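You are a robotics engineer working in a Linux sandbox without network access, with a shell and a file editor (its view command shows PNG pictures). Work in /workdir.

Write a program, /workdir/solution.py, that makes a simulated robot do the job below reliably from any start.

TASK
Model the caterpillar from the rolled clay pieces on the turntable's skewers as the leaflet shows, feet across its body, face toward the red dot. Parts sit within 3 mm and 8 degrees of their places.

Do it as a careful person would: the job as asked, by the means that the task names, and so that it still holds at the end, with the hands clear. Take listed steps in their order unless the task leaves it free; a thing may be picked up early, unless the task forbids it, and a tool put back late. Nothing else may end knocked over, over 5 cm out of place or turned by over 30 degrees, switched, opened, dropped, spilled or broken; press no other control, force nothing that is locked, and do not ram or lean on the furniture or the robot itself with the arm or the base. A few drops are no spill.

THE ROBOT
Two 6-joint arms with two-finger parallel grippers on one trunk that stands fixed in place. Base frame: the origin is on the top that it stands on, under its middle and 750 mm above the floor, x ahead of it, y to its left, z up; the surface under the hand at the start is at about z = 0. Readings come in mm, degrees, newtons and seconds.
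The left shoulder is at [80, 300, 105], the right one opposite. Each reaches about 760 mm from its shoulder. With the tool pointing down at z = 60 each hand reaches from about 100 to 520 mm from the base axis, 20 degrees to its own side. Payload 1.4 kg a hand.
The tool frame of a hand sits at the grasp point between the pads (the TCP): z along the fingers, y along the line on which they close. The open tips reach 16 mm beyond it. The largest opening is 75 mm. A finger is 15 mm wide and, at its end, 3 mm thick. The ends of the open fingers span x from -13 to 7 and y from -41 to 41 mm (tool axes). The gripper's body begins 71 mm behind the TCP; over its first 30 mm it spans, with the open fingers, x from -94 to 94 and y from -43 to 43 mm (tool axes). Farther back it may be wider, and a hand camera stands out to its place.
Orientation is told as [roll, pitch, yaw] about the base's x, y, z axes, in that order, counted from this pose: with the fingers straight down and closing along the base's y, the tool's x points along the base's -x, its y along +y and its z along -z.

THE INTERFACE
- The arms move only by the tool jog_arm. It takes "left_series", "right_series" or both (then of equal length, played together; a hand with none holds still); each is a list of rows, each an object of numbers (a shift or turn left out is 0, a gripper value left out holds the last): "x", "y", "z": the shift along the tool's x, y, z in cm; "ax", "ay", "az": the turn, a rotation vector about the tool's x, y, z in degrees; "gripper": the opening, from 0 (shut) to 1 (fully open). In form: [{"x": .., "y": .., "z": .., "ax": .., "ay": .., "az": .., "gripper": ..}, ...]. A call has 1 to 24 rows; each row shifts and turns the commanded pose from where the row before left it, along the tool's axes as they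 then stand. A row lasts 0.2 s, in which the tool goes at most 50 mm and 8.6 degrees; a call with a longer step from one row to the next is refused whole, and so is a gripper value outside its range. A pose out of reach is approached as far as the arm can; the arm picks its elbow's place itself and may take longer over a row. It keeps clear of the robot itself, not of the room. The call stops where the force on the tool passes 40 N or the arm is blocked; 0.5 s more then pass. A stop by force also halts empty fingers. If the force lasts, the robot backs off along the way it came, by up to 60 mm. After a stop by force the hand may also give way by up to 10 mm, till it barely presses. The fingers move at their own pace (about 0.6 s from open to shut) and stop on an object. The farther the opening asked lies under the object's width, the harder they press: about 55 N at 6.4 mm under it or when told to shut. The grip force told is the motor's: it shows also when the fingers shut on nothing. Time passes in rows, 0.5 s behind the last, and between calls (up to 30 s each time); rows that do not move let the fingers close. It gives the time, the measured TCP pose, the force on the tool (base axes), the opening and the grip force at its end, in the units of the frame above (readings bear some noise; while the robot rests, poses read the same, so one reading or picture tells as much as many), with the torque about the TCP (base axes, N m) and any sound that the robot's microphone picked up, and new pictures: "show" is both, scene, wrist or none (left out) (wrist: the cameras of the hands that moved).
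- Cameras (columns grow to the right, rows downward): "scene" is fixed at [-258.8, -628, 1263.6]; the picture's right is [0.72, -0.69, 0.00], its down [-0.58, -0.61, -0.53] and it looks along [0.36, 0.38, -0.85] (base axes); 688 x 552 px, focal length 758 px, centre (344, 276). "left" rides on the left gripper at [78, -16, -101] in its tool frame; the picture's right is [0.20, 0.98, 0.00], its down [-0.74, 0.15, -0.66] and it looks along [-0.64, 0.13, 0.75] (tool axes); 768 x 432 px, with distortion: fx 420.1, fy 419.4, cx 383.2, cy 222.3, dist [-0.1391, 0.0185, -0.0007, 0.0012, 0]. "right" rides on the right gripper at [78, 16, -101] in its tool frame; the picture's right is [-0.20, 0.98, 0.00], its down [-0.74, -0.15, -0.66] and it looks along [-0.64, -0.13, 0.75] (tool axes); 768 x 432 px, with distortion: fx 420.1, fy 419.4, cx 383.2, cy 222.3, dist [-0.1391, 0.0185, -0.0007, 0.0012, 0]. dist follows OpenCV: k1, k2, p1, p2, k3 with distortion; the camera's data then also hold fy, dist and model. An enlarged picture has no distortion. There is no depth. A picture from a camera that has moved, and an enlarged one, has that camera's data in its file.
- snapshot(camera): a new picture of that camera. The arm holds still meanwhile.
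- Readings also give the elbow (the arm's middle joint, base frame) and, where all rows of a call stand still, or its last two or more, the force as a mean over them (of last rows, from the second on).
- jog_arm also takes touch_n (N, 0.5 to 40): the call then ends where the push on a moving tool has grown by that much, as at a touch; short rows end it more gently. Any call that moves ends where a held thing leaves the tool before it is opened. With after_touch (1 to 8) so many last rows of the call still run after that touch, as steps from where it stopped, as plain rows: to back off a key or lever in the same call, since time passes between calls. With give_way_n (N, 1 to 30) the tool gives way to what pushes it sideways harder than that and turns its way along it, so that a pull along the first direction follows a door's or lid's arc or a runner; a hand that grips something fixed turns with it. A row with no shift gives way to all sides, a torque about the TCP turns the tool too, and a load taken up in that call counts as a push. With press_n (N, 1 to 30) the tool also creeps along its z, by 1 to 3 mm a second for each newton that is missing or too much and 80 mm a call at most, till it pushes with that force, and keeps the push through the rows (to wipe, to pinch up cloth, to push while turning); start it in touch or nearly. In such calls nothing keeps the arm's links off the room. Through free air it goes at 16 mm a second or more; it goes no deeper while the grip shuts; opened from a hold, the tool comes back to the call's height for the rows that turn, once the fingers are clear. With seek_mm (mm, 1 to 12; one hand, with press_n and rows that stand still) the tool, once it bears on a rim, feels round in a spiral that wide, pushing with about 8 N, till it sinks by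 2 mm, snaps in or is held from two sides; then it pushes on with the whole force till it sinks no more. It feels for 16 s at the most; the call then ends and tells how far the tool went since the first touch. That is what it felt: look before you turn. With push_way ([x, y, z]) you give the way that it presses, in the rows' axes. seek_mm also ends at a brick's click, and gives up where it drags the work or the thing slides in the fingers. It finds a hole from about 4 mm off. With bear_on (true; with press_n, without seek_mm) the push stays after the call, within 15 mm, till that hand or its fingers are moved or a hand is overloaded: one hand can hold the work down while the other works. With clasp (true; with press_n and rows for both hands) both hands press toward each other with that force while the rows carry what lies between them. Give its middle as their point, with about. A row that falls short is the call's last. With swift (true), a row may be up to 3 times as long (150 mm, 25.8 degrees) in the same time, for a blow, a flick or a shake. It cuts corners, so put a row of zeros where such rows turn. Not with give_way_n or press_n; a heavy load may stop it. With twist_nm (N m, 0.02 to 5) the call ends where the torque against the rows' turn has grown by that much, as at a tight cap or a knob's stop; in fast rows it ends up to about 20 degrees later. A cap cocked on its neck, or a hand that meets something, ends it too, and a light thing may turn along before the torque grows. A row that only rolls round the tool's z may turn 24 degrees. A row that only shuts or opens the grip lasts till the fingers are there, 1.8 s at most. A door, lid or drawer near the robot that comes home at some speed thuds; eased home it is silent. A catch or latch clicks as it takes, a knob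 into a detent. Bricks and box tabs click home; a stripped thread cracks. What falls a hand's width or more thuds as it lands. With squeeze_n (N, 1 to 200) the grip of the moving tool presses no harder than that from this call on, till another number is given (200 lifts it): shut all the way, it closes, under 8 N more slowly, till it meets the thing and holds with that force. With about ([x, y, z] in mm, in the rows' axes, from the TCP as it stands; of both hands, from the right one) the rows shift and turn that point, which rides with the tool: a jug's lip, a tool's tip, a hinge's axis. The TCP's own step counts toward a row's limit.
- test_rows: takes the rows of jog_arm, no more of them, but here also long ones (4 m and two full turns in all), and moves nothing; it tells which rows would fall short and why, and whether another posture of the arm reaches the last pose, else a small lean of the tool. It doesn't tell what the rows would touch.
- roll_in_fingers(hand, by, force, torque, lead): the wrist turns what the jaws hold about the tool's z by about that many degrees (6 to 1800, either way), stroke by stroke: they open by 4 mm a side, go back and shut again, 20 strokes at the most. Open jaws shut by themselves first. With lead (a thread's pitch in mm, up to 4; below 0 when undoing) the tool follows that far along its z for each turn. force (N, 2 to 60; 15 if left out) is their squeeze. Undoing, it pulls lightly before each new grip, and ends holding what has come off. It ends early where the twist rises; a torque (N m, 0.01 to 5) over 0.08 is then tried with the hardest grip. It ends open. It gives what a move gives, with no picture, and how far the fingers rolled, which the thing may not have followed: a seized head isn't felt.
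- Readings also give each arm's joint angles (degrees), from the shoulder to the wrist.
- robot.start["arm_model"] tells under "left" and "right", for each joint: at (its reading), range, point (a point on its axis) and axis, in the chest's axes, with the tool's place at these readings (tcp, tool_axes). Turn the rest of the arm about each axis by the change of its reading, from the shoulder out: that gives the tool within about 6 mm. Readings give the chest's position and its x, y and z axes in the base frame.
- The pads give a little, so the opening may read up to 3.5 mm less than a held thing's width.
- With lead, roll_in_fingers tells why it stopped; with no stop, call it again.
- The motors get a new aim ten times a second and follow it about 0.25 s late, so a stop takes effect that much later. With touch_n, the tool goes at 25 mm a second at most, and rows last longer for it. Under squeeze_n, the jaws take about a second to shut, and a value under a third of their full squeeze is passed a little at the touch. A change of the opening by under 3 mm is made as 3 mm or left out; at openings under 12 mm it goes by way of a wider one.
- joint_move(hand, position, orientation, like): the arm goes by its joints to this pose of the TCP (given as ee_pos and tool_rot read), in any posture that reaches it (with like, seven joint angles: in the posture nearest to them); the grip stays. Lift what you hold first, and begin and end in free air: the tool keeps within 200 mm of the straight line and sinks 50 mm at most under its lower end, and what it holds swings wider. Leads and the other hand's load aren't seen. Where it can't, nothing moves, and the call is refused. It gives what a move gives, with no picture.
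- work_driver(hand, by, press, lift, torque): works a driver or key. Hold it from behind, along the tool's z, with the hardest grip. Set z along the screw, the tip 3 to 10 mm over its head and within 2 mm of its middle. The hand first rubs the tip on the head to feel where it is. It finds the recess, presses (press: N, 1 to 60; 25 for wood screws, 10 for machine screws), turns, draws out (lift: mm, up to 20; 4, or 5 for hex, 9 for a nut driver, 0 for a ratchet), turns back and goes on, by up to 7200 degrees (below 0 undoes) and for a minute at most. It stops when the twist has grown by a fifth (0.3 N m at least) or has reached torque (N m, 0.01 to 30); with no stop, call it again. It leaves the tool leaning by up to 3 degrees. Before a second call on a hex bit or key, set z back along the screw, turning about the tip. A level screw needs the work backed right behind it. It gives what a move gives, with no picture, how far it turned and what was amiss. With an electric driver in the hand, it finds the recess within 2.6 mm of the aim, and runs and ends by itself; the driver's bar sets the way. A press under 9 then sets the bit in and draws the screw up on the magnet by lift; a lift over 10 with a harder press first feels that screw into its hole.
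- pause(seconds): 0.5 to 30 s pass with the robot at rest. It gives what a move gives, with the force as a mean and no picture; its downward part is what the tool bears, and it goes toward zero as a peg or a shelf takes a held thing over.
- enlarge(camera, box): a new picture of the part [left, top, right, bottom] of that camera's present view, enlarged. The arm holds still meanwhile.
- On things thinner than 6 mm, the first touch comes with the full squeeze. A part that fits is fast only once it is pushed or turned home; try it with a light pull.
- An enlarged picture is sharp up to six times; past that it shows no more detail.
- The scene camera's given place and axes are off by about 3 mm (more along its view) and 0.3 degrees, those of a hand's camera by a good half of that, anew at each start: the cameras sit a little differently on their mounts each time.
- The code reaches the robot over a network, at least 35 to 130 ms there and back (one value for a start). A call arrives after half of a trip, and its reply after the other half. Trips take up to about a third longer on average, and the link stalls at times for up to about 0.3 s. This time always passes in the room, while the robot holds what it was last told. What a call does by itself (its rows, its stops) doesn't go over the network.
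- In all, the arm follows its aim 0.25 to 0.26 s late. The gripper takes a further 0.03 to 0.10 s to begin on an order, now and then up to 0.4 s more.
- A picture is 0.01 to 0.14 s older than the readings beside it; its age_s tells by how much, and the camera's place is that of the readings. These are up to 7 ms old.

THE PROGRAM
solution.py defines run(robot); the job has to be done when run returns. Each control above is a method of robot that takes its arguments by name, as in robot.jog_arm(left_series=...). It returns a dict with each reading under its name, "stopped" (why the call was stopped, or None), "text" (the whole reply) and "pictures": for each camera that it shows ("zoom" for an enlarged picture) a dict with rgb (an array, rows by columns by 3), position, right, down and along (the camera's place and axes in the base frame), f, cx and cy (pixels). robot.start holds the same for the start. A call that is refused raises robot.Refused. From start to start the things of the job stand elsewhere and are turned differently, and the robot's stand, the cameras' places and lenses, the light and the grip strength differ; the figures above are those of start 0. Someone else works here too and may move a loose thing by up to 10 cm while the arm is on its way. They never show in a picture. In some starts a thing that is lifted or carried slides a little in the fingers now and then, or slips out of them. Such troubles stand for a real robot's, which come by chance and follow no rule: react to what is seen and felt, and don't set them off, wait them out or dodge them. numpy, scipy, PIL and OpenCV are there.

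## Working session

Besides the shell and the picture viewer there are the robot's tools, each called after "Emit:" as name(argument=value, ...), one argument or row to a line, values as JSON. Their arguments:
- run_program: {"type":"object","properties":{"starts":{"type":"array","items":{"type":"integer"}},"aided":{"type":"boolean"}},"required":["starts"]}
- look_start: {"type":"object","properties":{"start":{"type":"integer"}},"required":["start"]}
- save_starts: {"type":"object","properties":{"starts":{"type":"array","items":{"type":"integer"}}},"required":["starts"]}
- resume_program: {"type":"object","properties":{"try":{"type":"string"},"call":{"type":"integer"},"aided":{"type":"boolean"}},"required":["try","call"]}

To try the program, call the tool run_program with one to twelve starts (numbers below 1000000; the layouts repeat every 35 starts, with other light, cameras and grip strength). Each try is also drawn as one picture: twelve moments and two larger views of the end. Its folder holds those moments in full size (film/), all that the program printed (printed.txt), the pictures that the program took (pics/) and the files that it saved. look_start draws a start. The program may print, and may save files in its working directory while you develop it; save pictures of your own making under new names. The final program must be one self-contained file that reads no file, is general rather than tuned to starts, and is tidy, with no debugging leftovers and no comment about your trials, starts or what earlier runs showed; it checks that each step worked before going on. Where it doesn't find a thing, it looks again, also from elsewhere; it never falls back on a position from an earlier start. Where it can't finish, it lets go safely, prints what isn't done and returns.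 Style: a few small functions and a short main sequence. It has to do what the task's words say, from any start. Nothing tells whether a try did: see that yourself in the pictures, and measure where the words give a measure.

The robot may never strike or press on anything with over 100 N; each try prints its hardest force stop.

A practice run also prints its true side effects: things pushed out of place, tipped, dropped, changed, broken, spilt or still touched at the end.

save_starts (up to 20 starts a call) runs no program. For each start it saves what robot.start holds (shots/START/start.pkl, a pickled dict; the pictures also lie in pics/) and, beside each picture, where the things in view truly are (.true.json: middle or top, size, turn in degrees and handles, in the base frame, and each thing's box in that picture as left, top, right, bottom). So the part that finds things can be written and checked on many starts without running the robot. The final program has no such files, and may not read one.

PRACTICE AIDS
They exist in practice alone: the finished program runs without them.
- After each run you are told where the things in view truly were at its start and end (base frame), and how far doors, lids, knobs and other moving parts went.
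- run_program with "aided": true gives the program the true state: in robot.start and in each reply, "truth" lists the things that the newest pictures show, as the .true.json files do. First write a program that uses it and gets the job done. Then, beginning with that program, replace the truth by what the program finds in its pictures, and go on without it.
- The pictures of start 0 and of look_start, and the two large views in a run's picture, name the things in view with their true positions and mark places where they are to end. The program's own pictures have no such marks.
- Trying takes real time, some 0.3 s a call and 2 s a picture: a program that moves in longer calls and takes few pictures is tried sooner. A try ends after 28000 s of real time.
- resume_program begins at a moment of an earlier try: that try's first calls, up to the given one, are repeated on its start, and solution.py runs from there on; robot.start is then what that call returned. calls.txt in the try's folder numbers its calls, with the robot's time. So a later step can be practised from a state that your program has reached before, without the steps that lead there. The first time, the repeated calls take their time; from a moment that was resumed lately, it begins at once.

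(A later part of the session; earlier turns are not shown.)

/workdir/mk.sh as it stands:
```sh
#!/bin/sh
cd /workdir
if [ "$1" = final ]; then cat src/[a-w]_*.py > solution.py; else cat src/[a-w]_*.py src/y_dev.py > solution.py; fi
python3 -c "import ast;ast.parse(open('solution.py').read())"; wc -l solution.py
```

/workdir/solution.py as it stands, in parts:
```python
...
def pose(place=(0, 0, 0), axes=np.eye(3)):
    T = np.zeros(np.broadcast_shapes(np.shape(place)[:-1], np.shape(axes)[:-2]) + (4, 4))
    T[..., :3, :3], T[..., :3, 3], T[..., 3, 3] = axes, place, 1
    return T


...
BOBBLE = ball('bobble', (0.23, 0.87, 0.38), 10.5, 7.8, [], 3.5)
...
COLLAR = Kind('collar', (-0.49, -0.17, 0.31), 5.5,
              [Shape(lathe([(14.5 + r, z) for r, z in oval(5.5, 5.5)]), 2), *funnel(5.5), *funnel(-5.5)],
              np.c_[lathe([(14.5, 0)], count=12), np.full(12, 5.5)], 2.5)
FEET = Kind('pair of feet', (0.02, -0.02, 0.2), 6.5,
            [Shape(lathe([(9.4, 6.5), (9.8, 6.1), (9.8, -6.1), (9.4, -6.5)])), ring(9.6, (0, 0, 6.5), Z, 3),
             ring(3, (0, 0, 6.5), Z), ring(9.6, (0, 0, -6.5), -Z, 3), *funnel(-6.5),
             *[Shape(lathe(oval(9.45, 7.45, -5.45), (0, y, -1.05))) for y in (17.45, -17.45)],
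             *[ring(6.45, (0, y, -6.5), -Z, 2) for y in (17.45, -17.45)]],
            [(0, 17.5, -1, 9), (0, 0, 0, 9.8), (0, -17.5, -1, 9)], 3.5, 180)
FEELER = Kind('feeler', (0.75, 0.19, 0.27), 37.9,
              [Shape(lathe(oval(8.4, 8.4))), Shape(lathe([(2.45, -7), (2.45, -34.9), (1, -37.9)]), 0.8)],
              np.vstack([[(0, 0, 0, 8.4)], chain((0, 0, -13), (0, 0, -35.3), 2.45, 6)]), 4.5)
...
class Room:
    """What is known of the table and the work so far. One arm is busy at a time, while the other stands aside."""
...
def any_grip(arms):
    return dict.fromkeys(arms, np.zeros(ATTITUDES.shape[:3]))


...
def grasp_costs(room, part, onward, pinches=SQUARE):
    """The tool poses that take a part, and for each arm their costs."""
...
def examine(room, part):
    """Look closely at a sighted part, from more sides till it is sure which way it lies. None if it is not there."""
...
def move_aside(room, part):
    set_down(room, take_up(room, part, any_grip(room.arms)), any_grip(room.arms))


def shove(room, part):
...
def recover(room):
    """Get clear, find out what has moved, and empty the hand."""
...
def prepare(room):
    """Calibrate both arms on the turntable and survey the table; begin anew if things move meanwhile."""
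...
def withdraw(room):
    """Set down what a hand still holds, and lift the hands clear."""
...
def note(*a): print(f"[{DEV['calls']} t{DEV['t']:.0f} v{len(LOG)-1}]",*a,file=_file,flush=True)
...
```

```bash
cd /workdir && cat src/b_vision.py src/f_find.py src/g_survey.py
```

```text
# ---------------------------------------------------------------- fitting models to pictures

def lathe(profile, at=(0, 0, 0), count=48):
    """The points of (radius, height) rings round the z axis."""
    a = np.arange(count) * 2 * np.pi / count
    return np.vstack([np.c_[r * np.cos(a), r * np.sin(a), np.full(count, z)] for r, z in profile]) + at


def oval(radius, half_height, floor=-np.inf):
    return [(radius * np.cos(a), max(floor, half_height * np.sin(a)))
            for a in np.linspace(-np.pi / 2, np.pi / 2, 33)]


BEARINGS = np.vstack([lathe([(np.cos(a), np.sin(a)) for a in np.radians([-60, -30, 0, 30, 60])], count=16), Z, -Z])


class Shape:
    """A convex solid, or a flat mark that shows only from the side it is facing."""

    def __init__(self, points, spacing=1.4, facing=None):
        self.points, self.spacing, self.facing = np.asarray(points, float), spacing, facing
        self.faces = BEARINGS
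        if facing is None and len(points) <= 64:
            self.faces = unit(np.unique(ConvexHull(points).equations[:, :3].round(4), axis=0))
        self.extent = (self.points @ self.faces.T).max(0)

    def hides(self, eye, points, margin=0):
        along = (points - eye) @ self.faces.T + 1e-9
        t = (self.extent + margin - self.faces @ eye) / along
        return np.where(along < 0, t, 0).max(1) < np.where(along > 0, t, 1).min(1).clip(max=1)

    def distance(self, points):
        """A lower bound of the distance from the solid."""
        away = norm(points - points.clip(self.points.min(0), self.points.max(0)))
        near = away < 70
        beyond = (points[near] @ self.faces.T - self.extent).max(-1)
        away[near] = np.where(beyond > 0, np.maximum(away[near], beyond), beyond)
        return away


def sample(image, pixels, how=cv2.INTER_LINEAR):
    count = pixels.size // 2
    rows = np.resize(np.float32(pixels), (count // 512 + 1, 512, 2))
    values = cv2.remap(image, rows, None, how, borderMode=cv2.BORDER_REPLICATE)
    return values.reshape(-1, *image.shape[2:])[:count].reshape(pixels.shape[:-1] + image.shape[2:])


class Picture:
    """A camera's picture, with the camera's pose and the solids that block its view."""

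    def __init__(self, shot, place, blockers=(), cast=0):
        self.rgb, self.pose, self.blockers = shot['rgb'], place, list(blockers)
        self.f, self.centre = shot['f'], np.array([shot['cx'], shot['cy']])
        blurred = cv2.GaussianBlur(np.float32(self.rgb) / 255, (0, 0), 0.8 if self.f < 600 else 1.2)
        self.lab = cv2.cvtColor(blurred, cv2.COLOR_RGB2Lab)
        self.grain = 0.15 + np.median(norm(self.lab[2::4, ::4] - self.lab[:-2:4, ::4]))
        ratios = -np.diff(np.log(cv2.GaussianBlur(np.float32(self.rgb), (0, 0), 1.5) + 3))
        self.tints = np.float32(np.dstack([ratios, self.lab[..., 0] / 200]) - cast)  # log R/G, log G/B, lightness

    def behind(self, shapes, T):
        """The same picture, with what these solids cover taken as hidden."""
        other = copy(self)
        other.blockers = self.blockers + [(shapes, T)]
        return other

    def pixels(self, points):
        seen = apply(inv(self.pose), points)
        return seen[..., :2] / np.maximum(seen[..., 2:], 1) * self.f + self.centre

    def rays(self, pixels):
        flat = (pixels - self.centre) / self.f
        return unit(np.concatenate([flat, np.ones_like(flat[..., :1])], -1)) @ self.pose[:3, :3].T

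    def shows(self, points):
        pixels = self.pixels(points)
        shown = ((pixels > 3) & (pixels < np.array(self.rgb.shape[1::-1]) - 4)).all(-1)
        for shapes, T in self.blockers:
            for shape in shapes:
                shown &= ~shape.hides(apply(inv(T), self.pose[:3, 3]), apply(inv(T), points), 1)
        return shown

    def scale(self, point):
        return self.f / norm(point - self.pose[:3, 3])

    def contrast(self, pixels, normals, reach):
        """The change of colour along short lines through the pixels."""
        steps = np.arange(-reach - 1, reach + 1.1, 0.5)
        colours = sample(self.lab, pixels[:, None] + normals[:, None] * steps[:, None], cv2.INTER_CUBIC)
        return steps[2:-2], norm(colours[:, 4:] - colours[:, :-4])


def outline(picture, shapes, T):
    """Visible points on the model's contours, their outward normals in the picture and their shapes' numbers."""
    eye, rows = apply(inv(T), picture.pose[:3, 3]), [np.zeros((0, 6))]
    for i, shape in enumerate(shapes):
        if shape.facing is not None and unit(eye - shape.points.mean(0)) @ shape.facing < 0.3:
            continue
        pixels = picture.pixels(apply(T, shape.points))
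        hull = cv2.convexHull(np.float32(pixels), returnPoints=False)[:, 0]
        hull = np.r_[hull, hull[0]]
        sides = np.diff(pixels[hull], axis=0)
        way = np.r_[0, np.cumsum(norm(sides) + 1e-9)]
        at = np.arange(0.01, way[-1], shape.spacing * min(picture.scale(apply(T, shape.points[0])), 50))
        points = np.transpose([np.interp(at, way, c) for c in shape.points[hull].T])
        normals = unit(sides)[np.searchsorted(way, at) - 1][:, ::-1] * [1, -1]
        shown = picture.shows(apply(T, points))
        for other in shapes:
            if other is not shape and other.facing is None:
                shown &= ~other.hides(eye, points, 0 if shape.facing is None else -3.5)
        rows.append(np.c_[points, normals, np.full(len(at), i)][shown])
    rows = np.vstack(rows)
    return rows[:, :3], rows[:, 3:5], rows[:, 5].astype(int)


def nearest_edges(picture, pixels, normals, reach):
    """The edge points that lie within reach of some pixels along their normals, and how sharp they are."""
    steps, change = picture.contrast(pixels, normals, reach)
    before, middle, after = change[:, :-2], change[:, 1:-1], change[:, 2:]
    peaks = middle * ((middle >= before) & (middle > after))
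    best = np.arange(len(pixels)), np.argmax(peaks / (peaks + 12) * np.exp(-(steps[1:-1] / reach) ** 2), 1)
    fine = 0.25 * (before - after)[best] / np.minimum((before + after - 2 * middle)[best], -1e-6)
    sharpness = (peaks[best] - np.percentile(change, 30, 1)).clip(min=0) / picture.grain
    return pixels + normals * (steps[1:-1][best[1]] + fine.clip(-0.5, 0.5))[:, None], sharpness


def slide(picture, shapes, poses, reach):
    """Shift the model, from one pose or several, by up to so many pixels to where it best meets edges."""
    shifts, options = grid(*[np.arange(-reach, reach + 1, max(1, reach / 45))] * 2), []
    for T in poses.reshape(-1, 4, 4):
        points, normals, _ = outline(picture, shapes, T)
        if len(points) >= 10:
            steps, change = picture.contrast(picture.pixels(apply(T, points)), normals, reach * 1.5)
            index = np.rint((shifts @ normals.T - steps[0]) * 2).astype(int).clip(0, len(steps) - 1)
            scores = (change / (change + 3 * picture.grain))[np.arange(len(points)), index].mean(1)
            depth = apply(inv(picture.pose) @ T, points.mean(0))[2]
            options.append((scores.max(), pose(picture.pose[:3, :2] @ shifts[scores.argmax()] * depth / picture.f) @ T))
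    return max(options, key=lambda option: option[0], default=(0, T))[1]


class Fit:
    """The pose at which a model's contours lie on the edges of some pictures, near a first guess."""

    def __init__(self, pictures, shapes, guess, spread, reaches=(12, 8, 5, 3, 3), start=None):
        self.pose, prior = guess if start is None else start, np.diag(1 / np.repeat(spread, 6 // len(spread)) ** 2.0)
        self.certainty, self.hits, self.numbers = prior, np.zeros(0, bool), np.zeros(0, int)
        for reach in reaches:
            contours = [(picture, *outline(picture, shapes, self.pose)) for picture in pictures]
            matches = [(picture, points, normals, numbers,
                        *nearest_edges(picture, picture.pixels(apply(self.pose, points)), normals, reach))
                       for picture, points, normals, numbers in contours if len(points)]
            for scale in reach / np.arange(3, 7) if matches else ():
                slopes, misses, strength, self.numbers = map(np.concatenate, zip(*[self.misses(*m) for m in matches]))
                weights = strength / (strength + 4) / (1 + (misses / scale) ** 2) ** 2 / (2 * scale) ** 2
                self.certainty = slopes.T @ (slopes * weights[:, None]) + prior
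                pull = slopes.T @ (weights * misses) - prior @ untwist(inv(guess) @ self.pose)
                self.pose = self.pose @ twist(np.linalg.solve(self.certainty, pull))
                self.hits = (abs(misses) < reach / 3) & (strength > 1.5)
        self.marks = sum(self.hits[self.numbers == i].sum() > max(9, 0.65 * np.sum(self.numbers == i))
                         for i, shape in enumerate(shapes) if shape.facing is not None)
        self.score = self.hits.sum() - 0.45 * len(self.hits)
        self.quality = self.hits.sum() / max(len(self.hits), 25)

    def misses(self, picture, points, normals, numbers, edges, strength):
        relative = inv(picture.pose) @ self.pose
        seen = apply(relative, points)
        flat = seen[:, :2] / seen[:, 2:]
        slopes = np.c_[normals, -(normals * flat).sum(1)] * picture.f / seen[:, 2:] @ relative[:3, :3]
        return (np.c_[slopes, np.radians(np.cross(points, slopes))],
                ((edges - flat * picture.f - picture.centre) * normals).sum(1), strength, numbers)


# ---------------------------------------------------------------- recognising parts

SPOKES = np.float32(lathe([(1, 0)], count=12)[:, :2])


def rims(picture, centres, facings):
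    """The pixels of some circles' middles, and their twelve spokes in pixels per mm."""
    u, middles = unit(np.cross(facings, [1e-3, 2e-3, 1])), picture.pixels(centres)
    axes = np.stack([picture.pixels(centres + way) - middles for way in (u, np.cross(facings, u))], -2)
    return np.float32(middles[..., None, :]), SPOKES @ np.float32(axes)


def rim_contrast(colours, middles, spokes, radii, band):
    inside, outside = (sample(colours, middles + spokes * (radii + side * band)) for side in (-1, 1))
    change = norm(inside - outside)
    return change / (change + 8)


def circle_scores(picture, colours, kind, poses):
    """How well the rims of a part's beads and marks meet edges, at each of many poses."""
    circles, count = kind.circles, len(kind.beads)
    centres, radii = apply(poses, circles[:, :3]), circles[:, 3]
    sights = unit(picture.pose[:3, 3] - centres)
    facings = np.concatenate([sights[:, :count], circles[count:, 4:] @ poses[:, :3, :3].swapaxes(1, 2)], 1)
    found = rim_contrast(colours, *rims(picture, centres, facings), np.float32(radii[:, None, None]), 1.2)
    found[:, count:] = np.minimum(found, np.roll(found, 6, -1))[:, count:]
    shown = (((facings * sights).sum(-1) - 0.25) * 3).clip(0, 1)
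    shown[:, 1:count] = norm(np.cross(unit(np.diff(centres[:, :count], axis=1)), sights[:, 1:count]))
    return (found.mean(-1) - 0.4 + 0.15 * shown) * shown @ np.sqrt(radii)


def mark_swaps(kind, count):
    """Random turns that bring one of the part's marks to the place of another, or spin it on the spot."""
    ways = unit(np.vstack([Z, kind.circles[len(kind.beads):, :3]]))
    frames = turn(Z, np.degrees(np.arctan2(ways[:, 1], ways[:, 0]))) @ turn(Y, angle(ways, Z))
    return DICE.choice(frames, count) @ turn(Z, DICE.uniform(0, 360, count)) @ inv(DICE.choice(frames, count))


def likely_poses(picture, kind, guess, spread):
    """A few distinct poses at which the part's circles meet edges, found by breeding random ones."""
    colours = cv2.GaussianBlur(picture.lab, (0, 0), 0.4 * picture.scale(guess[:3, 3]))
    poses = guess @ twist(DICE.normal(0, spread, (2000, 6)))
    for generation in range(8):
        scores = circle_scores(picture, colours, kind, poses) - 0.02 * norm(untwist(inv(guess) @ poses) / spread) ** 2
        parents = []
        while len(parents) < 20 and len(poses):
            parents.append(poses[scores.argmax()])
            other = kind.difference(poses, parents[-1]) > 20
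            poses, scores = poses[other], scores[other]
        sizes = np.exp(DICE.uniform(np.log([0.15, 1.5]), np.log([3, 25]), (len(parents), 60, 2)))
        steps = DICE.normal(0, np.repeat(sizes, 3, -1))
        steps[:, 0] = 0
        poses = (np.array(parents)[:, None] @ twist(steps)).reshape(-1, 4, 4)
        if generation == 1:
            fresh = guess @ twist(DICE.normal(0, spread, (int(40 * spread[3]), 6)))
            poses = np.vstack([poses, pose(parents[0][:3, 3], fresh[:, :3, :3])])
        if generation in (3, 4):
            poses = np.vstack([poses, parents[0] @ mark_swaps(kind, int(20 * spread[3]))])
    return parents


def recognise(picture, kind, guess, spread):
    """The best fit of a part that lies within the spread (across and along its axis, tilt, spin) of the guess."""
    reaches = np.rint(picture.scale(guess[:3, 3]) * np.array([2.5, 1.6, 1, 0.8, 0.8])).clip(min=4)
    spread = np.repeat(spread, [2, 1, 2, 1])
    known = spread[3] < 40

    def refined(starts):
        return [Fit([picture], kind.shapes, guess if known else T, spread.clip(max=25), reaches, T) for T in starts]

    def merit(fit):
        turned = kind.difference(fit.pose, guess)
        return fit.score - 2 * (turned / spread[5]) ** 2 - 3 * (kind is BOBBLE and turned > 15)

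    best = max(refined(likely_poses(picture, kind, guess, spread)[:3 if known else 8]), key=merit)
    rivals = [pose(best.pose[:3, 3], guess[:3, :3]), guess, best.pose]
    rivals += [slide(picture, kind.shapes, guess, times * reaches[0]) for times in ((2, 3.6) if known else (2,))]
    if kind is FEELER:
        sideways = unit(np.cross(Z, apply(inv(best.pose), picture.pose[:3, 3])))
        rivals += [best.pose @ turn(sideways, by) for by in (-14, -6, 6, 14)]
    if kind is BOBBLE and not known:  # a flat that is seen edge on shows only in the outline
        rivals += list(pose(best.pose[:3, 3], picture.pose[:3, :3]) @ turn(Z, TURNS) @ turn(Y, 80))
    if kind is FEET and not known:  # on their side they show no circles
        lying = pose(guess[:3, 3] + 4 * Z) @ turn(Z, np.arange(0, 360, 5)) @ turn(Y, 90)
        rivals += [slide(picture, kind.shapes, some, 5 * reaches[0]) for some in np.split(lying, 4)]
    if not known:
        rivals += [best.pose @ turn(Y, by) for by in (90, 180, 270)] + [best.pose @ turn(Z, 180)]
    return max([best] + refined(rivals), key=merit)


# ---------------------------------------------------------------- surveying the table

def whiteness(picture):
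    return cv2.GaussianBlur(np.float32(picture.rgb.min(-1)) / 255, (0, 0), 2)


def woodiness(picture):
    return np.float32(np.exp(-(norm(picture.tints - WOOD) / 0.25) ** 2))


def locate(pictures, face, shade, middle, spread):
    """The level pose (x, y, z, yaw), within a spread round a middle, where a flat face most stands out by its shade."""
    corners = face.points[cv2.convexHull(np.float32(face.points[:, :2]), returnPoints=False)[:, 0]]
    rim = np.linspace(corners, np.roll(corners, 1, 0), 8, False).swapaxes(0, 1).reshape(-1, 3)
    rim, centre = rim[::len(rim) // 32], corners.mean(0)
    pairs = np.vstack([centre + (rim - centre) * (1 + side * band) for side in (-1, 1) for band in (0.03, 0.1, 0.25)])
    shades = []
    for picture in pictures:
        height, width = picture.rgb.shape[:2]
        rays = picture.rays(grid(np.arange(0, height, 4), np.arange(0, width, 4))[:, ::-1])
        shown = np.uint8(picture.shows(picture.pose[:3, 3] + 250 * rays)).reshape(-1, (width + 3) // 4)
        shades.append(np.where(cv2.resize(cv2.erode(shown, None), (width, height)), shade(picture), np.nan))
    bounds = np.subtract(middle, spread), np.add(middle, spread)
    tried = DICE.uniform(*bounds, (2500, 4))
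    for step in (30, 15, 8, 4, 2, 0):
        poses = pose(tried[:, :3]) @ turn(Z, tried[:, 3])
        seen = [sample(image, picture.pixels(apply(poses, pairs))) for picture, image in zip(pictures, shades)]
        order = np.argsort(-np.nansum(np.subtract(*np.split(np.array(seen), 2, -1)), (0, 2)))
        tried = DICE.normal(np.repeat(tried[order[:10]], 30, 0), step * np.array([1, 1, 0, 0.25])).clip(*bounds)
    return poses[order[0]]


def spot_turntable(room, picture):
    disc = locate([picture], TURNTABLE[0], whiteness, [375, -50, TURNTABLE_TOP, 0], [225, 450, 0, 0])
    disc = Fit([picture], TURNTABLE[:1], disc, [20, 4], (20, 12, 8, 5)).pose
    turned, dot = disc @ turn(Z, np.arange(0, 360, 3)), (TURNTABLE[1].points[::8] + 2 * DOT) / 3
    redness = sample(picture.lab, picture.pixels(apply(turned, dot)))[..., 1].mean(1)
    return Fit([picture], room.model(), turned[redness.argmax()], [20, 6])


def find_turntable(room, arm):
    for yaw in (-35, -15, -55, 5, -75, 25):
        room.travel(arm, overlook(arm, yaw))
        fit = spot_turntable(room, arm.look())
        if fit.quality > 0.65 and fit.hits.sum() > 150 and fit.hits[fit.numbers == 1].sum() > 7:
            return fit
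    raise Trouble(f'the {arm.side} camera finds no turntable')


def level(T):
    return pose([T[0, 3], T[1, 3], TURNTABLE_TOP]) @ turn(Z, np.degrees(np.arctan2(T[1, 0], T[0, 0])))


def varied_views(room, arm, count):
    """Postures that differ widely and show the turntable, in an order that keeps the way short."""
    options = [room.viewpoints(arm, apply(room.turntable, 20 * Z), distance) for distance in (270, 340, 410)]
    postures, costs = map(np.concatenate, zip(*options))
    postures, costs = postures[costs < costs.min() + 7], costs[costs < costs.min() + 7]
    chosen = [arm.joints()]
    for _ in range(count):
        novelty = np.min([norm((postures - q) * [1, 1, 1, 1.5, 1.2, 0.6]) for q in chosen], 0)
        chosen.append(postures[np.argmax(novelty - 4 * costs)])
    del chosen[0]
    while chosen:
        yield chosen.pop(np.argmin([abs(q - arm.joints()).max() for q in chosen]))


def calibrate(room, arm):
    """Learn from views of the turntable how the arm's readings and its camera's colours are off."""
    arm.forget()
    fit = find_turntable(room, arm)
    if room.turntable is None:
        room.turntable = level(fit.pose)
        room.leaflet = pose(room.turntable[:3, 3] * [1, 1, 0] + 140 * X)  # to be kept clear of till it is found
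    arm.learn(fit, room.turntable)
    wood, tints = apply(room.turntable, lathe([(140, BOARD_TOP - TURNTABLE_TOP)])), []
    for q in varied_views(room, arm, 8):
        room.travel(arm, q)
        picture = arm.look()
        fit = max((Fit([picture], room.model(), slide(picture, TURNTABLE, room.turntable, reach), [20, 6])
                   for reach in (15, 45)), key=lambda fit: fit.score)
        if fit.quality > 0.65 and arm.learn(fit, room.turntable):
            tints.append(sample(picture.tints, picture.pixels(wood[room.sees(picture, wood)])))
    if len(tints) < 6:
        raise Trouble(f'too few good views of the turntable for the {arm.side} arm')
    arm.cast = np.median(np.vstack(tints), 0) - WOOD


def disc_scores(picture, kind, centres):
    """How much a round thing of the kind's size and tint shows at each of the centres."""
    scores, radius = np.zeros(len(centres)), 19 if kind is COLLAR else kind.beads[0, 3]
    slack = 0.08 + norm(kind.tint[:2]) / 6
    likely = norm(sample(picture.tints, picture.pixels(centres)) - kind.tint) < 0.2 + slack
    sights = unit(picture.pose[:3, 3] - centres[likely])
    middles, spokes = rims(picture, centres[likely], unit(sights + 5 * Z) if kind is COLLAR else sights)
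    edge = np.sort(rim_contrast(picture.lab, middles, spokes, radius, 1.9), 1)[:, :8].mean(1)
    off_tint = np.sort(norm(sample(picture.tints, middles + spokes * 0.65 * radius) - kind.tint), 1)[:, 8]
    scores[likely] = edge - 2 * (off_tint - slack).clip(min=0) - 0.2 * off_tint
    return scores


def spot_parts(room, picture):
    """The loose parts that seem to show in a picture."""
    eye, xs, ys = picture.pose[:3, 3], np.arange(0, 760, 2.0), np.arange(-800, 700, 2.0)
    floor, parts = grid(xs, ys, [0.0]), []
    pixels = picture.pixels(floor)
    in_view = (norm(floor - eye) < 700) & ((pixels > 0) & (pixels < picture.rgb.shape[1::-1])).all(1)
    floor[in_view, 2] = room.floor(floor[in_view])
    model = np.vstack([carry(room.turntable, SKEWER_BEADS)] + [part.beads() for part in room.built_parts()])
    for kind in KINDS:
        centres, scores = floor + min(kind.foot, kind.beads[0, 3]) * Z, np.zeros(len(floor), np.float32)
        scores[in_view] = disc_scores(picture, kind, centres[in_view]).clip(min=0)
        scores = scores.reshape(len(xs), -1)
        if kind is FEET:
            discs, toes = cv2.dilate(scores, None), np.rint(lathe([(8.75, 0)], count=36)[:18, :2]).astype(int)
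            pairs = np.max([np.minimum(np.roll(discs, toe, (0, 1)), np.roll(discs, -toe, (0, 1))) for toe in toes], 0)
            scores = 0.7 * pairs + 0.5 * np.minimum(scores, 2 * pairs)
        peaks = np.flatnonzero((scores > 0.3) & (scores == cv2.dilate(scores, np.ones((9, 9)))))
        peaks = peaks[room.sees(picture, centres[peaks] + 3 * Z)
                      & (norm(centres[peaks, None] - model[:, :3]) > model[:, 3] + 0.6 * kind.beads[0, 3]).all(1)
                      & (LEAFLET_SOLID.distance(apply(inv(room.leaflet), centres[peaks])) > 0.7 * kind.girth)
                      & (norm(np.cross(unit(centres[peaks] - eye), apply(room.turntable, DOT) - eye)) > 8)]
        parts += [Part(kind, pose(centres[i]), scores.flat[i] - norm(centres[i] - eye) / 5000) for i in peaks]
    return parts


def best_parts(room, parts):
    """The likeliest of some sightings: no two on one spot, and no doubtful ones beyond the number yet to be used."""
    held, kept = [arm.load for arm in room.arms if arm.load], []
    for part in sorted(parts, key=lambda part: -part.score):
        needed, had = (sum(p.kind is part.kind for p in some) for some in (SEATS, [*kept, *held, *room.built]))
        apart = all(norm(part.pose[:2, 3] - p.pose[:2, 3]) > 0.6 * (part.kind.girth + p.kind.girth) for p in kept)
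        if apart and (had < needed or part.score > 0.52):
            kept.append(part)
    return kept


def notice(room, picture):
    """Bring the list of loose parts, and of places not yet seen, up to date with a picture."""
    eye, spotted = picture.pose[:3, 3], spot_parts(room, picture)

    def outdated(part):
        place = part.pose[:3, 3]
        if part.examined() and any(p.kind is part.kind and norm(p.pose[:2, 3] - place[:2]) < 8 for p in spotted):
            return False
        return (norm(eye - place) < 350 and angle(eye - place, Z) < 40
                and room.sees(picture, lathe([(part.kind.girth, 3)], place, 8)).all())

    room.loose = best_parts(room, [part for part in room.loose if not outdated(part)] + spotted)
    seen = np.all([room.sees(picture, room.unseen + way) for way in lathe([(25, 0)], count=4)], 0)
    room.unseen = room.unseen[~seen | (norm(room.unseen - eye) > 550)]


def place_furniture(room, pictures):
    """Find the board under the turntable and the leaflet behind it."""
    flat, (x, y) = [9, 9, 0.01, 0.01, 0.01, 2], room.turntable[:2, 3]
    board = locate(pictures, BOARD[0], woodiness, [x, y, 0, 0], [110, 150, 0, 45])
    room.board = Fit(pictures, BOARD, board, flat, (12, 8, 6, 4)).pose
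    pictures = [picture.behind([TURNTABLE_SOLID], room.turntable) for picture in pictures]
    leaflet = locate(pictures, LEAFLET[0], whiteness, [room.board[0, 3] + 220, y, 0, 0], [80, 150, 0, 15])
    room.leaflet = Fit(pictures, LEAFLET, leaflet, flat, (16, 12, 8, 6)).pose


def survey(room):
    """Find the turntable again, sweep both cameras over the table and note afresh what lies where."""
    seen, pictures = level(find_turntable(room, room.busy).pose), []
    if np.greater(gap(seen, room.turntable), (5, 2)).any():
        room.turntable = seen
    for arm in sorted(room.arms, key=lambda arm: arm is not room.busy):
        for yaw in (-70, -35, 0, 35, 70):
            room.travel(arm, overlook(arm, yaw))
            pictures.append(arm.look())
    place_furniture(room, pictures)
    room.loose = [Part(part.kind, part.pose, 0.45) for part in room.loose if part.score > 0.8]
    room.unseen = grid(np.arange(40, 700, 30), np.arange(-730, 560, 30), [20])
    room.unseen[:, 2] += room.floor(room.unseen).astype(int)
    for picture in pictures:
        notice(room, picture)


def search(room):
    """Look closely at the next of the places that have not been seen well."""
    nearby = norm(room.unseen[:, None] - room.unseen) < 100
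    point = room.unseen[np.argmax(nearby.sum(1) - norm(room.unseen - room.turntable[:3, 3]) / 15)]
    room.unseen = room.unseen[norm(room.unseen - point) > 50]
    with suppress(OutOfReach):
        notice(room, room.view(point, (300, 400)).look())
```

```bash
cd /workdir && for d in runs/04[3-9]*; do [ -f $d/dev.txt ] && awk -v d=$d '/MAKESHIFT/{m=NR} /best_grasp/{if(m&&NR-m<6){print d, substr($0,1,110); w=14}} w>0&&/grasp TROUBLE|measure_load|make_room/{print "      ->", substr($0,1,120); w=0} {w--}' $d/dev.txt; done | head -80
```

```text
runs/048_start62 [892 t1277 v261] best_grasp feeler 10.5 right pitch -11 slant 1 17.0
      -> [900 t1298 v263]    measure_load feeler q1.00 m0 at [ 245.6 -394.9   42.4] tilt 81 moved [-0.2 -0.1 -1.3] 0.6 true [264.
runs/048_start64 [281 t432 v90] best_grasp feet 10.8 left pitch -9 slant 2 20.0
      -> [287 t442 v92]    measure_load feet q0.76 m0 at [365.1   4.3  53.5] tilt 1 moved [ 0.3 -0.4  0.4] 2.2 true [378.0, 7.0, 
runs/048_start65 [881 t1190 v276] best_grasp feeler 52.2 right pitch 29 slant 11 17.0
      -> [890 t1201 v278]    measure_load feeler q0.81 m0 at [ 187.  -460.    30.9] tilt 73 moved [-0.5  0.7  1.1] 10.4 true [190
runs/048_start68 [558 t1080 v222] best_grasp TROUBLE Crowded no way to take the feet ['best_grasp']
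      -> [558 t1080 v222] best_grasp TROUBLE Crowded no way to take the feet ['best_grasp']
runs/048_start68 [599 t1161 v243] best_grasp TROUBLE Crowded no way to take the feet ['best_grasp']
      -> [599 t1161 v243] best_grasp TROUBLE Crowded no way to take the feet ['best_grasp']
runs/048_start68 [781 t1560 v336] best_grasp TROUBLE Crowded no way to take the feet ['best_grasp']
      -> [781 t1560 v336] best_grasp TROUBLE Crowded no way to take the feet ['best_grasp']
runs/048_start68 [992 t2016 v446] best_grasp TROUBLE Crowded no way to take the feet ['best_grasp']
      -> [992 t2016 v446] best_grasp TROUBLE Crowded no way to take the feet ['best_grasp']
runs/048_start68 [1153 t2343 v532] best_grasp TROUBLE Crowded no way to take the feet ['best_grasp']
      -> [1153 t2343 v532] best_grasp TROUBLE Crowded no way to take the feet ['best_grasp']
runs/048_start68 [1277 t2599 v596] best_grasp TROUBLE Crowded no way to take the feet ['best_grasp']
      -> [1277 t2599 v596] best_grasp TROUBLE Crowded no way to take the feet ['best_grasp']
runs/048_start68 [1446 t2940 v686] best_grasp TROUBLE Crowded no way to take the feet ['best_grasp']
      -> [1446 t2940 v686] best_grasp TROUBLE Crowded no way to take the feet ['best_grasp']
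runs/048_start68 [2085 t4320 v1001] best_grasp TROUBLE Crowded no way to take the feet ['best_grasp']
      -> [2085 t4320 v1001] best_grasp TROUBLE Crowded no way to take the feet ['best_grasp']
runs/048_start68 [2312 t4832 v1115] best_grasp TROUBLE Crowded no way to take the feet ['best_grasp']
      -> [2312 t4832 v1115] best_grasp TROUBLE Crowded no way to take the feet ['best_grasp']
runs/048_start68 [2800 t5873 v1345] best_grasp TROUBLE Crowded no way to take the feet ['best_grasp']
      -> [2800 t5873 v1345] best_grasp TROUBLE Crowded no way to take the feet ['best_grasp']
runs/048_start68 [2959 t6206 v1430] best_grasp TROUBLE Crowded no way to take the feet ['best_grasp']
      -> [2959 t6206 v1430] best_grasp TROUBLE Crowded no way to take the feet ['best_grasp']
runs/048_start68 [3001 t6292 v1451] best_grasp TROUBLE Crowded no way to take the feet ['best_grasp']
      -> [3001 t6292 v1451] best_grasp TROUBLE Crowded no way to take the feet ['best_grasp']
runs/048_start68 [3136 t6581 v1521] best_grasp TROUBLE Crowded no way to take the feet ['best_grasp']
      -> [3136 t6581 v1521] best_grasp TROUBLE Crowded no way to take the feet ['best_grasp']
runs/048_start68 [3155 t6631 v1529] best_grasp feet 54.9 left pitch 27 slant -15 54.0
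runs/048_start68 [3158 t6639 v1530] best_grasp TROUBLE Crowded no way to take the feet ['best_grasp']
      -> [3158 t6639 v1530] best_grasp TROUBLE Crowded no way to take the feet ['best_grasp']
runs/048_start68 [3164 t6652 v1534] best_grasp TROUBLE Crowded no way to take the feet ['best_grasp']
      -> [3164 t6652 v1534] best_grasp TROUBLE Crowded no way to take the feet ['best_grasp']
runs/048_start68 [3368 t7103 v1640] best_grasp TROUBLE Crowded no way to take the feet ['best_grasp']
      -> [3368 t7103 v1640] best_grasp TROUBLE Crowded no way to take the feet ['best_grasp']
runs/048_start68 [3377 t7122 v1646] best_grasp TROUBLE Crowded no way to take the feet ['best_grasp']
      -> [3377 t7122 v1646] best_grasp TROUBLE Crowded no way to take the feet ['best_grasp']
runs/049_start77 [441 t672 v129] best_grasp bobble 13.8 left pitch -35 slant 19 21.0
      -> [450 t689 v131]    measure_load bobble q0.83 m0 at [ 180.  -221.9   29.6] tilt 38 moved [-0.3 -1.7 -1. ] 3.6 true [183.0
runs/049_start89 [159 t251 v53] best_grasp feet 17.9 left pitch -18 slant -3 20.0
      -> [170 t267 v55]    measure_load feet q0.85 m1 at [189.7 388.8  37.8] tilt 16 moved [ 1.5 -2.7  2.7] 11.2 true [189.0, 399
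runs/049_start89 [256 t400 v89] best_grasp feet 20.0 left pitch -40 slant -8 20.0
runs/049_start89 [403 t685 v158] best_grasp feet 20.0 left pitch -40 slant -8 20.0
      -> [418 t707 v160]    measure_load feet q0.92 m0 at [643.  219.7  25.8] tilt 5 moved [ 0.4 -0.   0.5] 4.6 true [638.0, 230.
runs/049_start89 [990 t1495 v321] best_grasp feeler 18.2 right pitch -33 slant 12 17.0
      -> [1000 t1512 v323]    measure_load feeler q1.00 m0 at [ 397.3 -378.8   41.5] tilt 80 moved [ 1.8 -1.  -1.1] 3.3 true [405
```

```bash
cd /workdir && for r in runs/051*; do echo $r; grep -v '^$' $r/printed.txt | cut -c1-90 | head -14; done
```

```text
runs/051_start148
the left arm cannot reach there; looking again
The caterpillar is done.
runs/051_start149
the fingers missed the pair of feet; looking again
the brown ball does not lie as it did; looking again
The caterpillar is done.
runs/051_start154
The caterpillar is done.
runs/051_start156
The caterpillar is done.
runs/051_start157
the feeler does not lie as it did; looking again
the fingers missed the feeler; looking again
the feeler does not lie as it did; looking again
the fingers missed the feeler; looking again
The caterpillar is done.
runs/051_start160
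the fingers missed the pair of feet; looking again
the right arm stopped: stopped in row 2 (right hand): the held thing left the tool; the co
the fingers missed the feeler; looking again
the fingers missed the feeler; looking again
the fingers missed the feeler; looking again
the fingers missed the feeler; looking again
the fingers missed the feeler; looking again
the right arm stopped: stopped in row 2 (right hand): the held thing left the tool; the co
The caterpillar is done.
runs/051_start164
The caterpillar is done.
runs/051_start166
the fingers missed the cream ball; looking again
the fingers missed the feeler; looking again
the fingers missed the feeler; looking again
the right arm stopped: stopped in row 2 (right hand): the held thing left the tool; the co
the feeler does not lie as it did; looking again
the fingers missed the feeler; looking again
The caterpillar is done.
runs/051_start174
too few good views of the turntable for the right arm; looking again
the right arm stopped: stopped in row 5 (right hand): the held thing left the tool; the co
The caterpillar is done.
```

```bash
cd /workdir && cat > /tmp/h_shove.py <<'EOF'

def _run(robot):
    room=Room(robot);prepare(room)
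    def square(part): return grasp_costs(room,part,any_grip(room.arms))[1].min()
    todo=[p for p in room.loose if p.kind is FEELER and p.score>0.45]+[next(p for p in room.loose if p.kind is k) for k in (COLLAR,FEET,BOBBLE)]
    for p in todo:
        try:
            p=examine(room,p)
            if not p: continue
            c=square(p);note('CASE',p.kind.name,p.pose[:3,3],c)
            if p.kind is FEELER and c<5: continue
            for _ in range(3):
                before=p.pose[:3,3].copy()
                shove(room,p);q=examine(room,p)
                if not q: note('LOST');print('lost',p.kind.name);break
                p=q;c2=square(p);note('SHOVED',p.kind.name,p.pose[:3,3]-before,c,c2);print(p.kind.name,before,'moved',p.pose[:3,3]-before,f'cost {c:.1f} -> {c2:.1f}');c=c2
                if c<8: break
            if q and p.kind is FEELER: move_aside(room,p);print('taken')
        except Trouble as e:
            print('trouble',e);recover(room)
    withdraw(room)
EOF
./mk.sh && cat /tmp/h_shove.py >> solution.py
```

```text
1837 solution.py
```

Emit:
run_program(
  starts=[157,160,166],
  aided=true,
)

```text
start 157: the program ran to its end; ended at 408 s after 208 calls; force stops 0; side effects: none; picture: runs/052_start157/film.png
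truly, at the start (base frame, mm): modelling turntable middle [376.0, 44.0, 74.0], turned -90.0 degrees; pair of clay feet middle [467.0, 234.0, 17.0], turned -94.0 degrees; grey clay ball middle [202.0, 247.0, 34.0], turned -75.0 degrees; pair of clay feet middle [510.0, 280.0, 17.0], turned 95.0 degrees; red clay ball middle [428.0, 409.0, 32.0], turned 174.0 degrees; yellow clay bobble middle [210.0, -327.0, 19.0], turned 134.0 degrees; pair of clay feet middle [191.0, 129.0, 14.0], turned -137.0 degrees; cream clay ball middle [291.0, 308.0, 29.0], turned -69.0 degrees; yellow clay bobble middle [295.0, -327.0, 19.0], turned -77.0 degrees; pair of clay feet middle [358.0, 317.0, 17.0], turned 162.0 degrees; brown clay ball middle [205.0, 397.0, 25.0], turned -48.0 degrees; yellow clay bobble middle [357.0, -348.0, 19.0], turned -163.0 degrees; blue clay collar middle [197.0, -154.0, 16.0], turned 36.0 degrees; green clay head middle [322.0, -211.0, 35.0], turned -63.0 degrees; red clay feeler middle [525.0, -243.0, 6.0], turned 9.0 degrees; caterpillar ware board middle [356.0, 44.0, 12.0], turned -90.0 degrees
truly, at the end (base frame, mm): modelling turntable middle [376.0, 44.0, 74.0], turned -90.0 degrees; pair of clay feet middle [467.0, 231.0, 17.0], turned -93.0 degrees; grey clay ball middle [202.0, 247.0, 34.0], turned -75.0 degrees; pair of clay feet middle [510.0, 280.0, 17.0], turned 95.0 degrees; red clay ball middle [428.0, 409.0, 32.0], turned 174.0 degrees; yellow clay bobble middle [210.0, -327.0, 19.0], turned 134.0 degrees; pair of clay feet middle [191.0, 129.0, 14.0], turned -137.0 degrees; cream clay ball middle [291.0, 308.0, 29.0], turned -69.0 degrees; yellow clay bobble middle [305.0, -312.0, 19.0], turned -88.0 degrees; pair of clay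 feet middle [358.0, 317.0, 17.0], turned 162.0 degrees; brown clay ball middle [205.0, 397.0, 25.0], turned -48.0 degrees; yellow clay bobble middle [357.0, -348.0, 19.0], turned -163.0 degrees; green clay head middle [322.0, -211.0, 35.0], turned -63.0 degrees; red clay feeler middle [525.0, -243.0, 6.0], turned 9.0 degrees; red clay feeler middle [275.0, 376.0, 16.0], turned 69.0 degrees
feeler [ 179.4 -222.2    8.4] moved [-4.8  8.1 -0. ] cost inf -> 2.3
taken
collar [ 197.4 -140.3   15.5] moved [-2.1 17.3  0. ] cost 0.3 -> 0.0
lost pair of feet
bobble [ 285.3 -315.6   17.8] moved [11.4 11.5 -0. ] cost 0.0 -> 0.0
built 0 t 408.1 calls 199 pics 69

start 160: the program ran to its end; ended at 376 s after 193 calls; force stops 0; side effects: none; picture: runs/052_start160/film.png
truly, at the start (base frame, mm): modelling turntable middle [376.0, -156.0, 74.0], turned -90.0 degrees; pair of clay feet middle [297.0, 118.0, 17.0], turned 119.0 degrees; grey clay ball middle [395.0, 122.0, 34.0], turned -157.0 degrees; pair of clay feet middle [427.0, 290.0, 7.0], turned 119.0 degrees; red clay ball middle [201.0, 44.0, 32.0], turned 97.0 degrees; yellow clay bobble middle [343.0, -342.0, 19.0], turned -43.0 degrees; pair of clay feet middle [323.0, 184.0, 17.0], turned -19.0 degrees; cream clay ball middle [198.0, 229.0, 29.0], turned 117.0 degrees; yellow clay bobble middle [329.0, -577.0, 9.0], turned 153.0 degrees; pair of clay feet middle [488.0, 99.0, 17.0], turned -24.0 degrees; brown clay ball middle [461.0, 191.0, 25.0], turned 23.0 degrees; yellow clay bobble middle [220.0, -514.0, 19.0], turned 69.0 degrees; blue clay collar middle [331.0, -465.0, 16.0], turned 64.0 degrees; green clay head middle [485.0, -463.0, 35.0], turned 136.0 degrees; red clay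 feeler middle [433.0, -386.0, 16.0], turned -58.0 degrees; red clay feeler middle [183.0, -411.0, 6.0], turned -163.0 degrees
truly, at the end (base frame, mm): modelling turntable middle [376.0, -156.0, 74.0], turned -90.0 degrees; grey clay ball middle [395.0, 122.0, 34.0], turned -157.0 degrees; pair of clay feet middle [427.0, 290.0, 7.0], turned 119.0 degrees; red clay ball middle [201.0, 44.0, 32.0], turned 97.0 degrees; yellow clay bobble middle [343.0, -342.0, 19.0], turned -44.0 degrees; pair of clay feet middle [323.0, 184.0, 17.0], turned -19.0 degrees; cream clay ball middle [198.0, 229.0, 29.0], turned 116.0 degrees; yellow clay bobble middle [342.0, -569.0, 9.0], turned 152.0 degrees; pair of clay feet middle [488.0, 99.0, 17.0], turned -24.0 degrees; brown clay ball middle [461.0, 191.0, 25.0], turned 22.0 degrees; yellow clay bobble middle [220.0, -514.0, 19.0], turned 69.0 degrees; blue clay collar middle [327.0, -449.0, 16.0], turned 61.0 degrees; green clay head middle [485.0, -463.0, 35.0], turned 136.0 degrees; red clay feeler middle [433.0, -386.0, 16.0], turned -58.0 degrees
feeler [ 166.8 -437.7    8.4] moved [-17.4   1.3   0. ] cost inf -> 0.0
taken
collar [ 305.8 -492.3   15.5] moved [-1.9 16.1  0. ] cost 0.0 -> 0.0
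pair of feet [333.1  91.8  16.5] moved [ -1.4 -11.7  -0. ] cost 1.0 -> 0.0
bobble [ 294.1 -604.6    7.8] moved [12.4  5.6  2.6] cost 0.0 -> 0.0
built 0 t 375.8 calls 187 pics 66

start 166: the program ran to its end; ended at 381 s after 189 calls; force stops 0; side effects: none; picture: runs/052_start166/film.png
truly, at the start (base frame, mm): modelling turntable middle [376.0, -156.0, 74.0], turned -90.0 degrees; pair of clay feet middle [662.0, 130.0, 7.0], turned 85.0 degrees; grey clay ball middle [365.0, 77.0, 34.0], turned 82.0 degrees; pair of clay feet middle [198.0, 53.0, 17.0], turned -149.0 degrees; red clay ball middle [402.0, 208.0, 32.0], turned 172.0 degrees; yellow clay bobble middle [305.0, -481.0, 19.0], turned -43.0 degrees; pair of clay feet middle [249.0, 106.0, 17.0], turned -87.0 degrees; cream clay ball middle [348.0, 374.0, 19.0], turned -62.0 degrees; yellow clay bobble middle [348.0, -382.0, 19.0], turned -96.0 degrees; pair of clay feet middle [168.0, 171.0, 7.0], turned -70.0 degrees; brown clay ball middle [431.0, 109.0, 25.0], turned -57.0 degrees; yellow clay bobble middle [437.0, -517.0, 19.0], turned -127.0 degrees; blue clay collar middle [206.0, -195.0, 16.0], turned 46.0 degrees; green clay head middle [251.0, -392.0, 35.0], turned -105.0 degrees; red clay feeler middle [196.0, -345.0, 13.0], turned -103.0 degrees; red clay feeler middle [262.0, -311.0, 16.0], turned 150.0 degrees
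truly, at the end (base frame, mm): modelling turntable middle [376.0, -156.0, 74.0], turned -90.0 degrees; pair of clay feet middle [662.0, 130.0, 7.0], turned 85.0 degrees; grey clay ball middle [365.0, 77.0, 34.0], turned 82.0 degrees; pair of clay feet middle [198.0, 53.0, 17.0], turned -149.0 degrees; red clay ball middle [402.0, 208.0, 32.0], turned 172.0 degrees; yellow clay bobble middle [305.0, -481.0, 19.0], turned -43.0 degrees; pair of clay feet middle [248.0, 84.0, 17.0], turned -90.0 degrees; cream clay ball middle [348.0, 374.0, 19.0], turned -62.0 degrees; yellow clay bobble middle [348.0, -382.0, 19.0], turned -96.0 degrees; pair of clay feet middle [168.0, 171.0, 7.0], turned -70.0 degrees; brown clay ball middle [431.0, 109.0, 25.0], turned -57.0 degrees; yellow clay bobble middle [446.0, -501.0, 19.0], turned -129.0 degrees; blue clay collar middle [225.0, -195.0, 16.0], turned 45.0 degrees; green clay head middle [251.0, -392.0, 35.0], turned -105.0 degrees; red clay feeler middle [297.0, 32.0, 16.0], turned -39.0 degrees; red clay feeler middle [262.0, -311.0, 16.0], turned 150.0 degrees
feeler [ 178.5 -342.5    8.4] moved [-17.9  11.9   0. ] cost inf -> 1.8
taken
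collar [ 202.5 -201.9   15.5] moved [19.5 -0.9 -0. ] cost 0.0 -> 0.0
pair of feet [251.1  98.9  16.5] moved [ -3.  -19.5  -0. ] cost 0.7 -> 0.0
bobble [ 428.1 -527.6   17.8] moved [ 8.4 14.4  0. ] cost 0.0 -> 0.0
built 0 t 380.6 calls 183 pics 66
```

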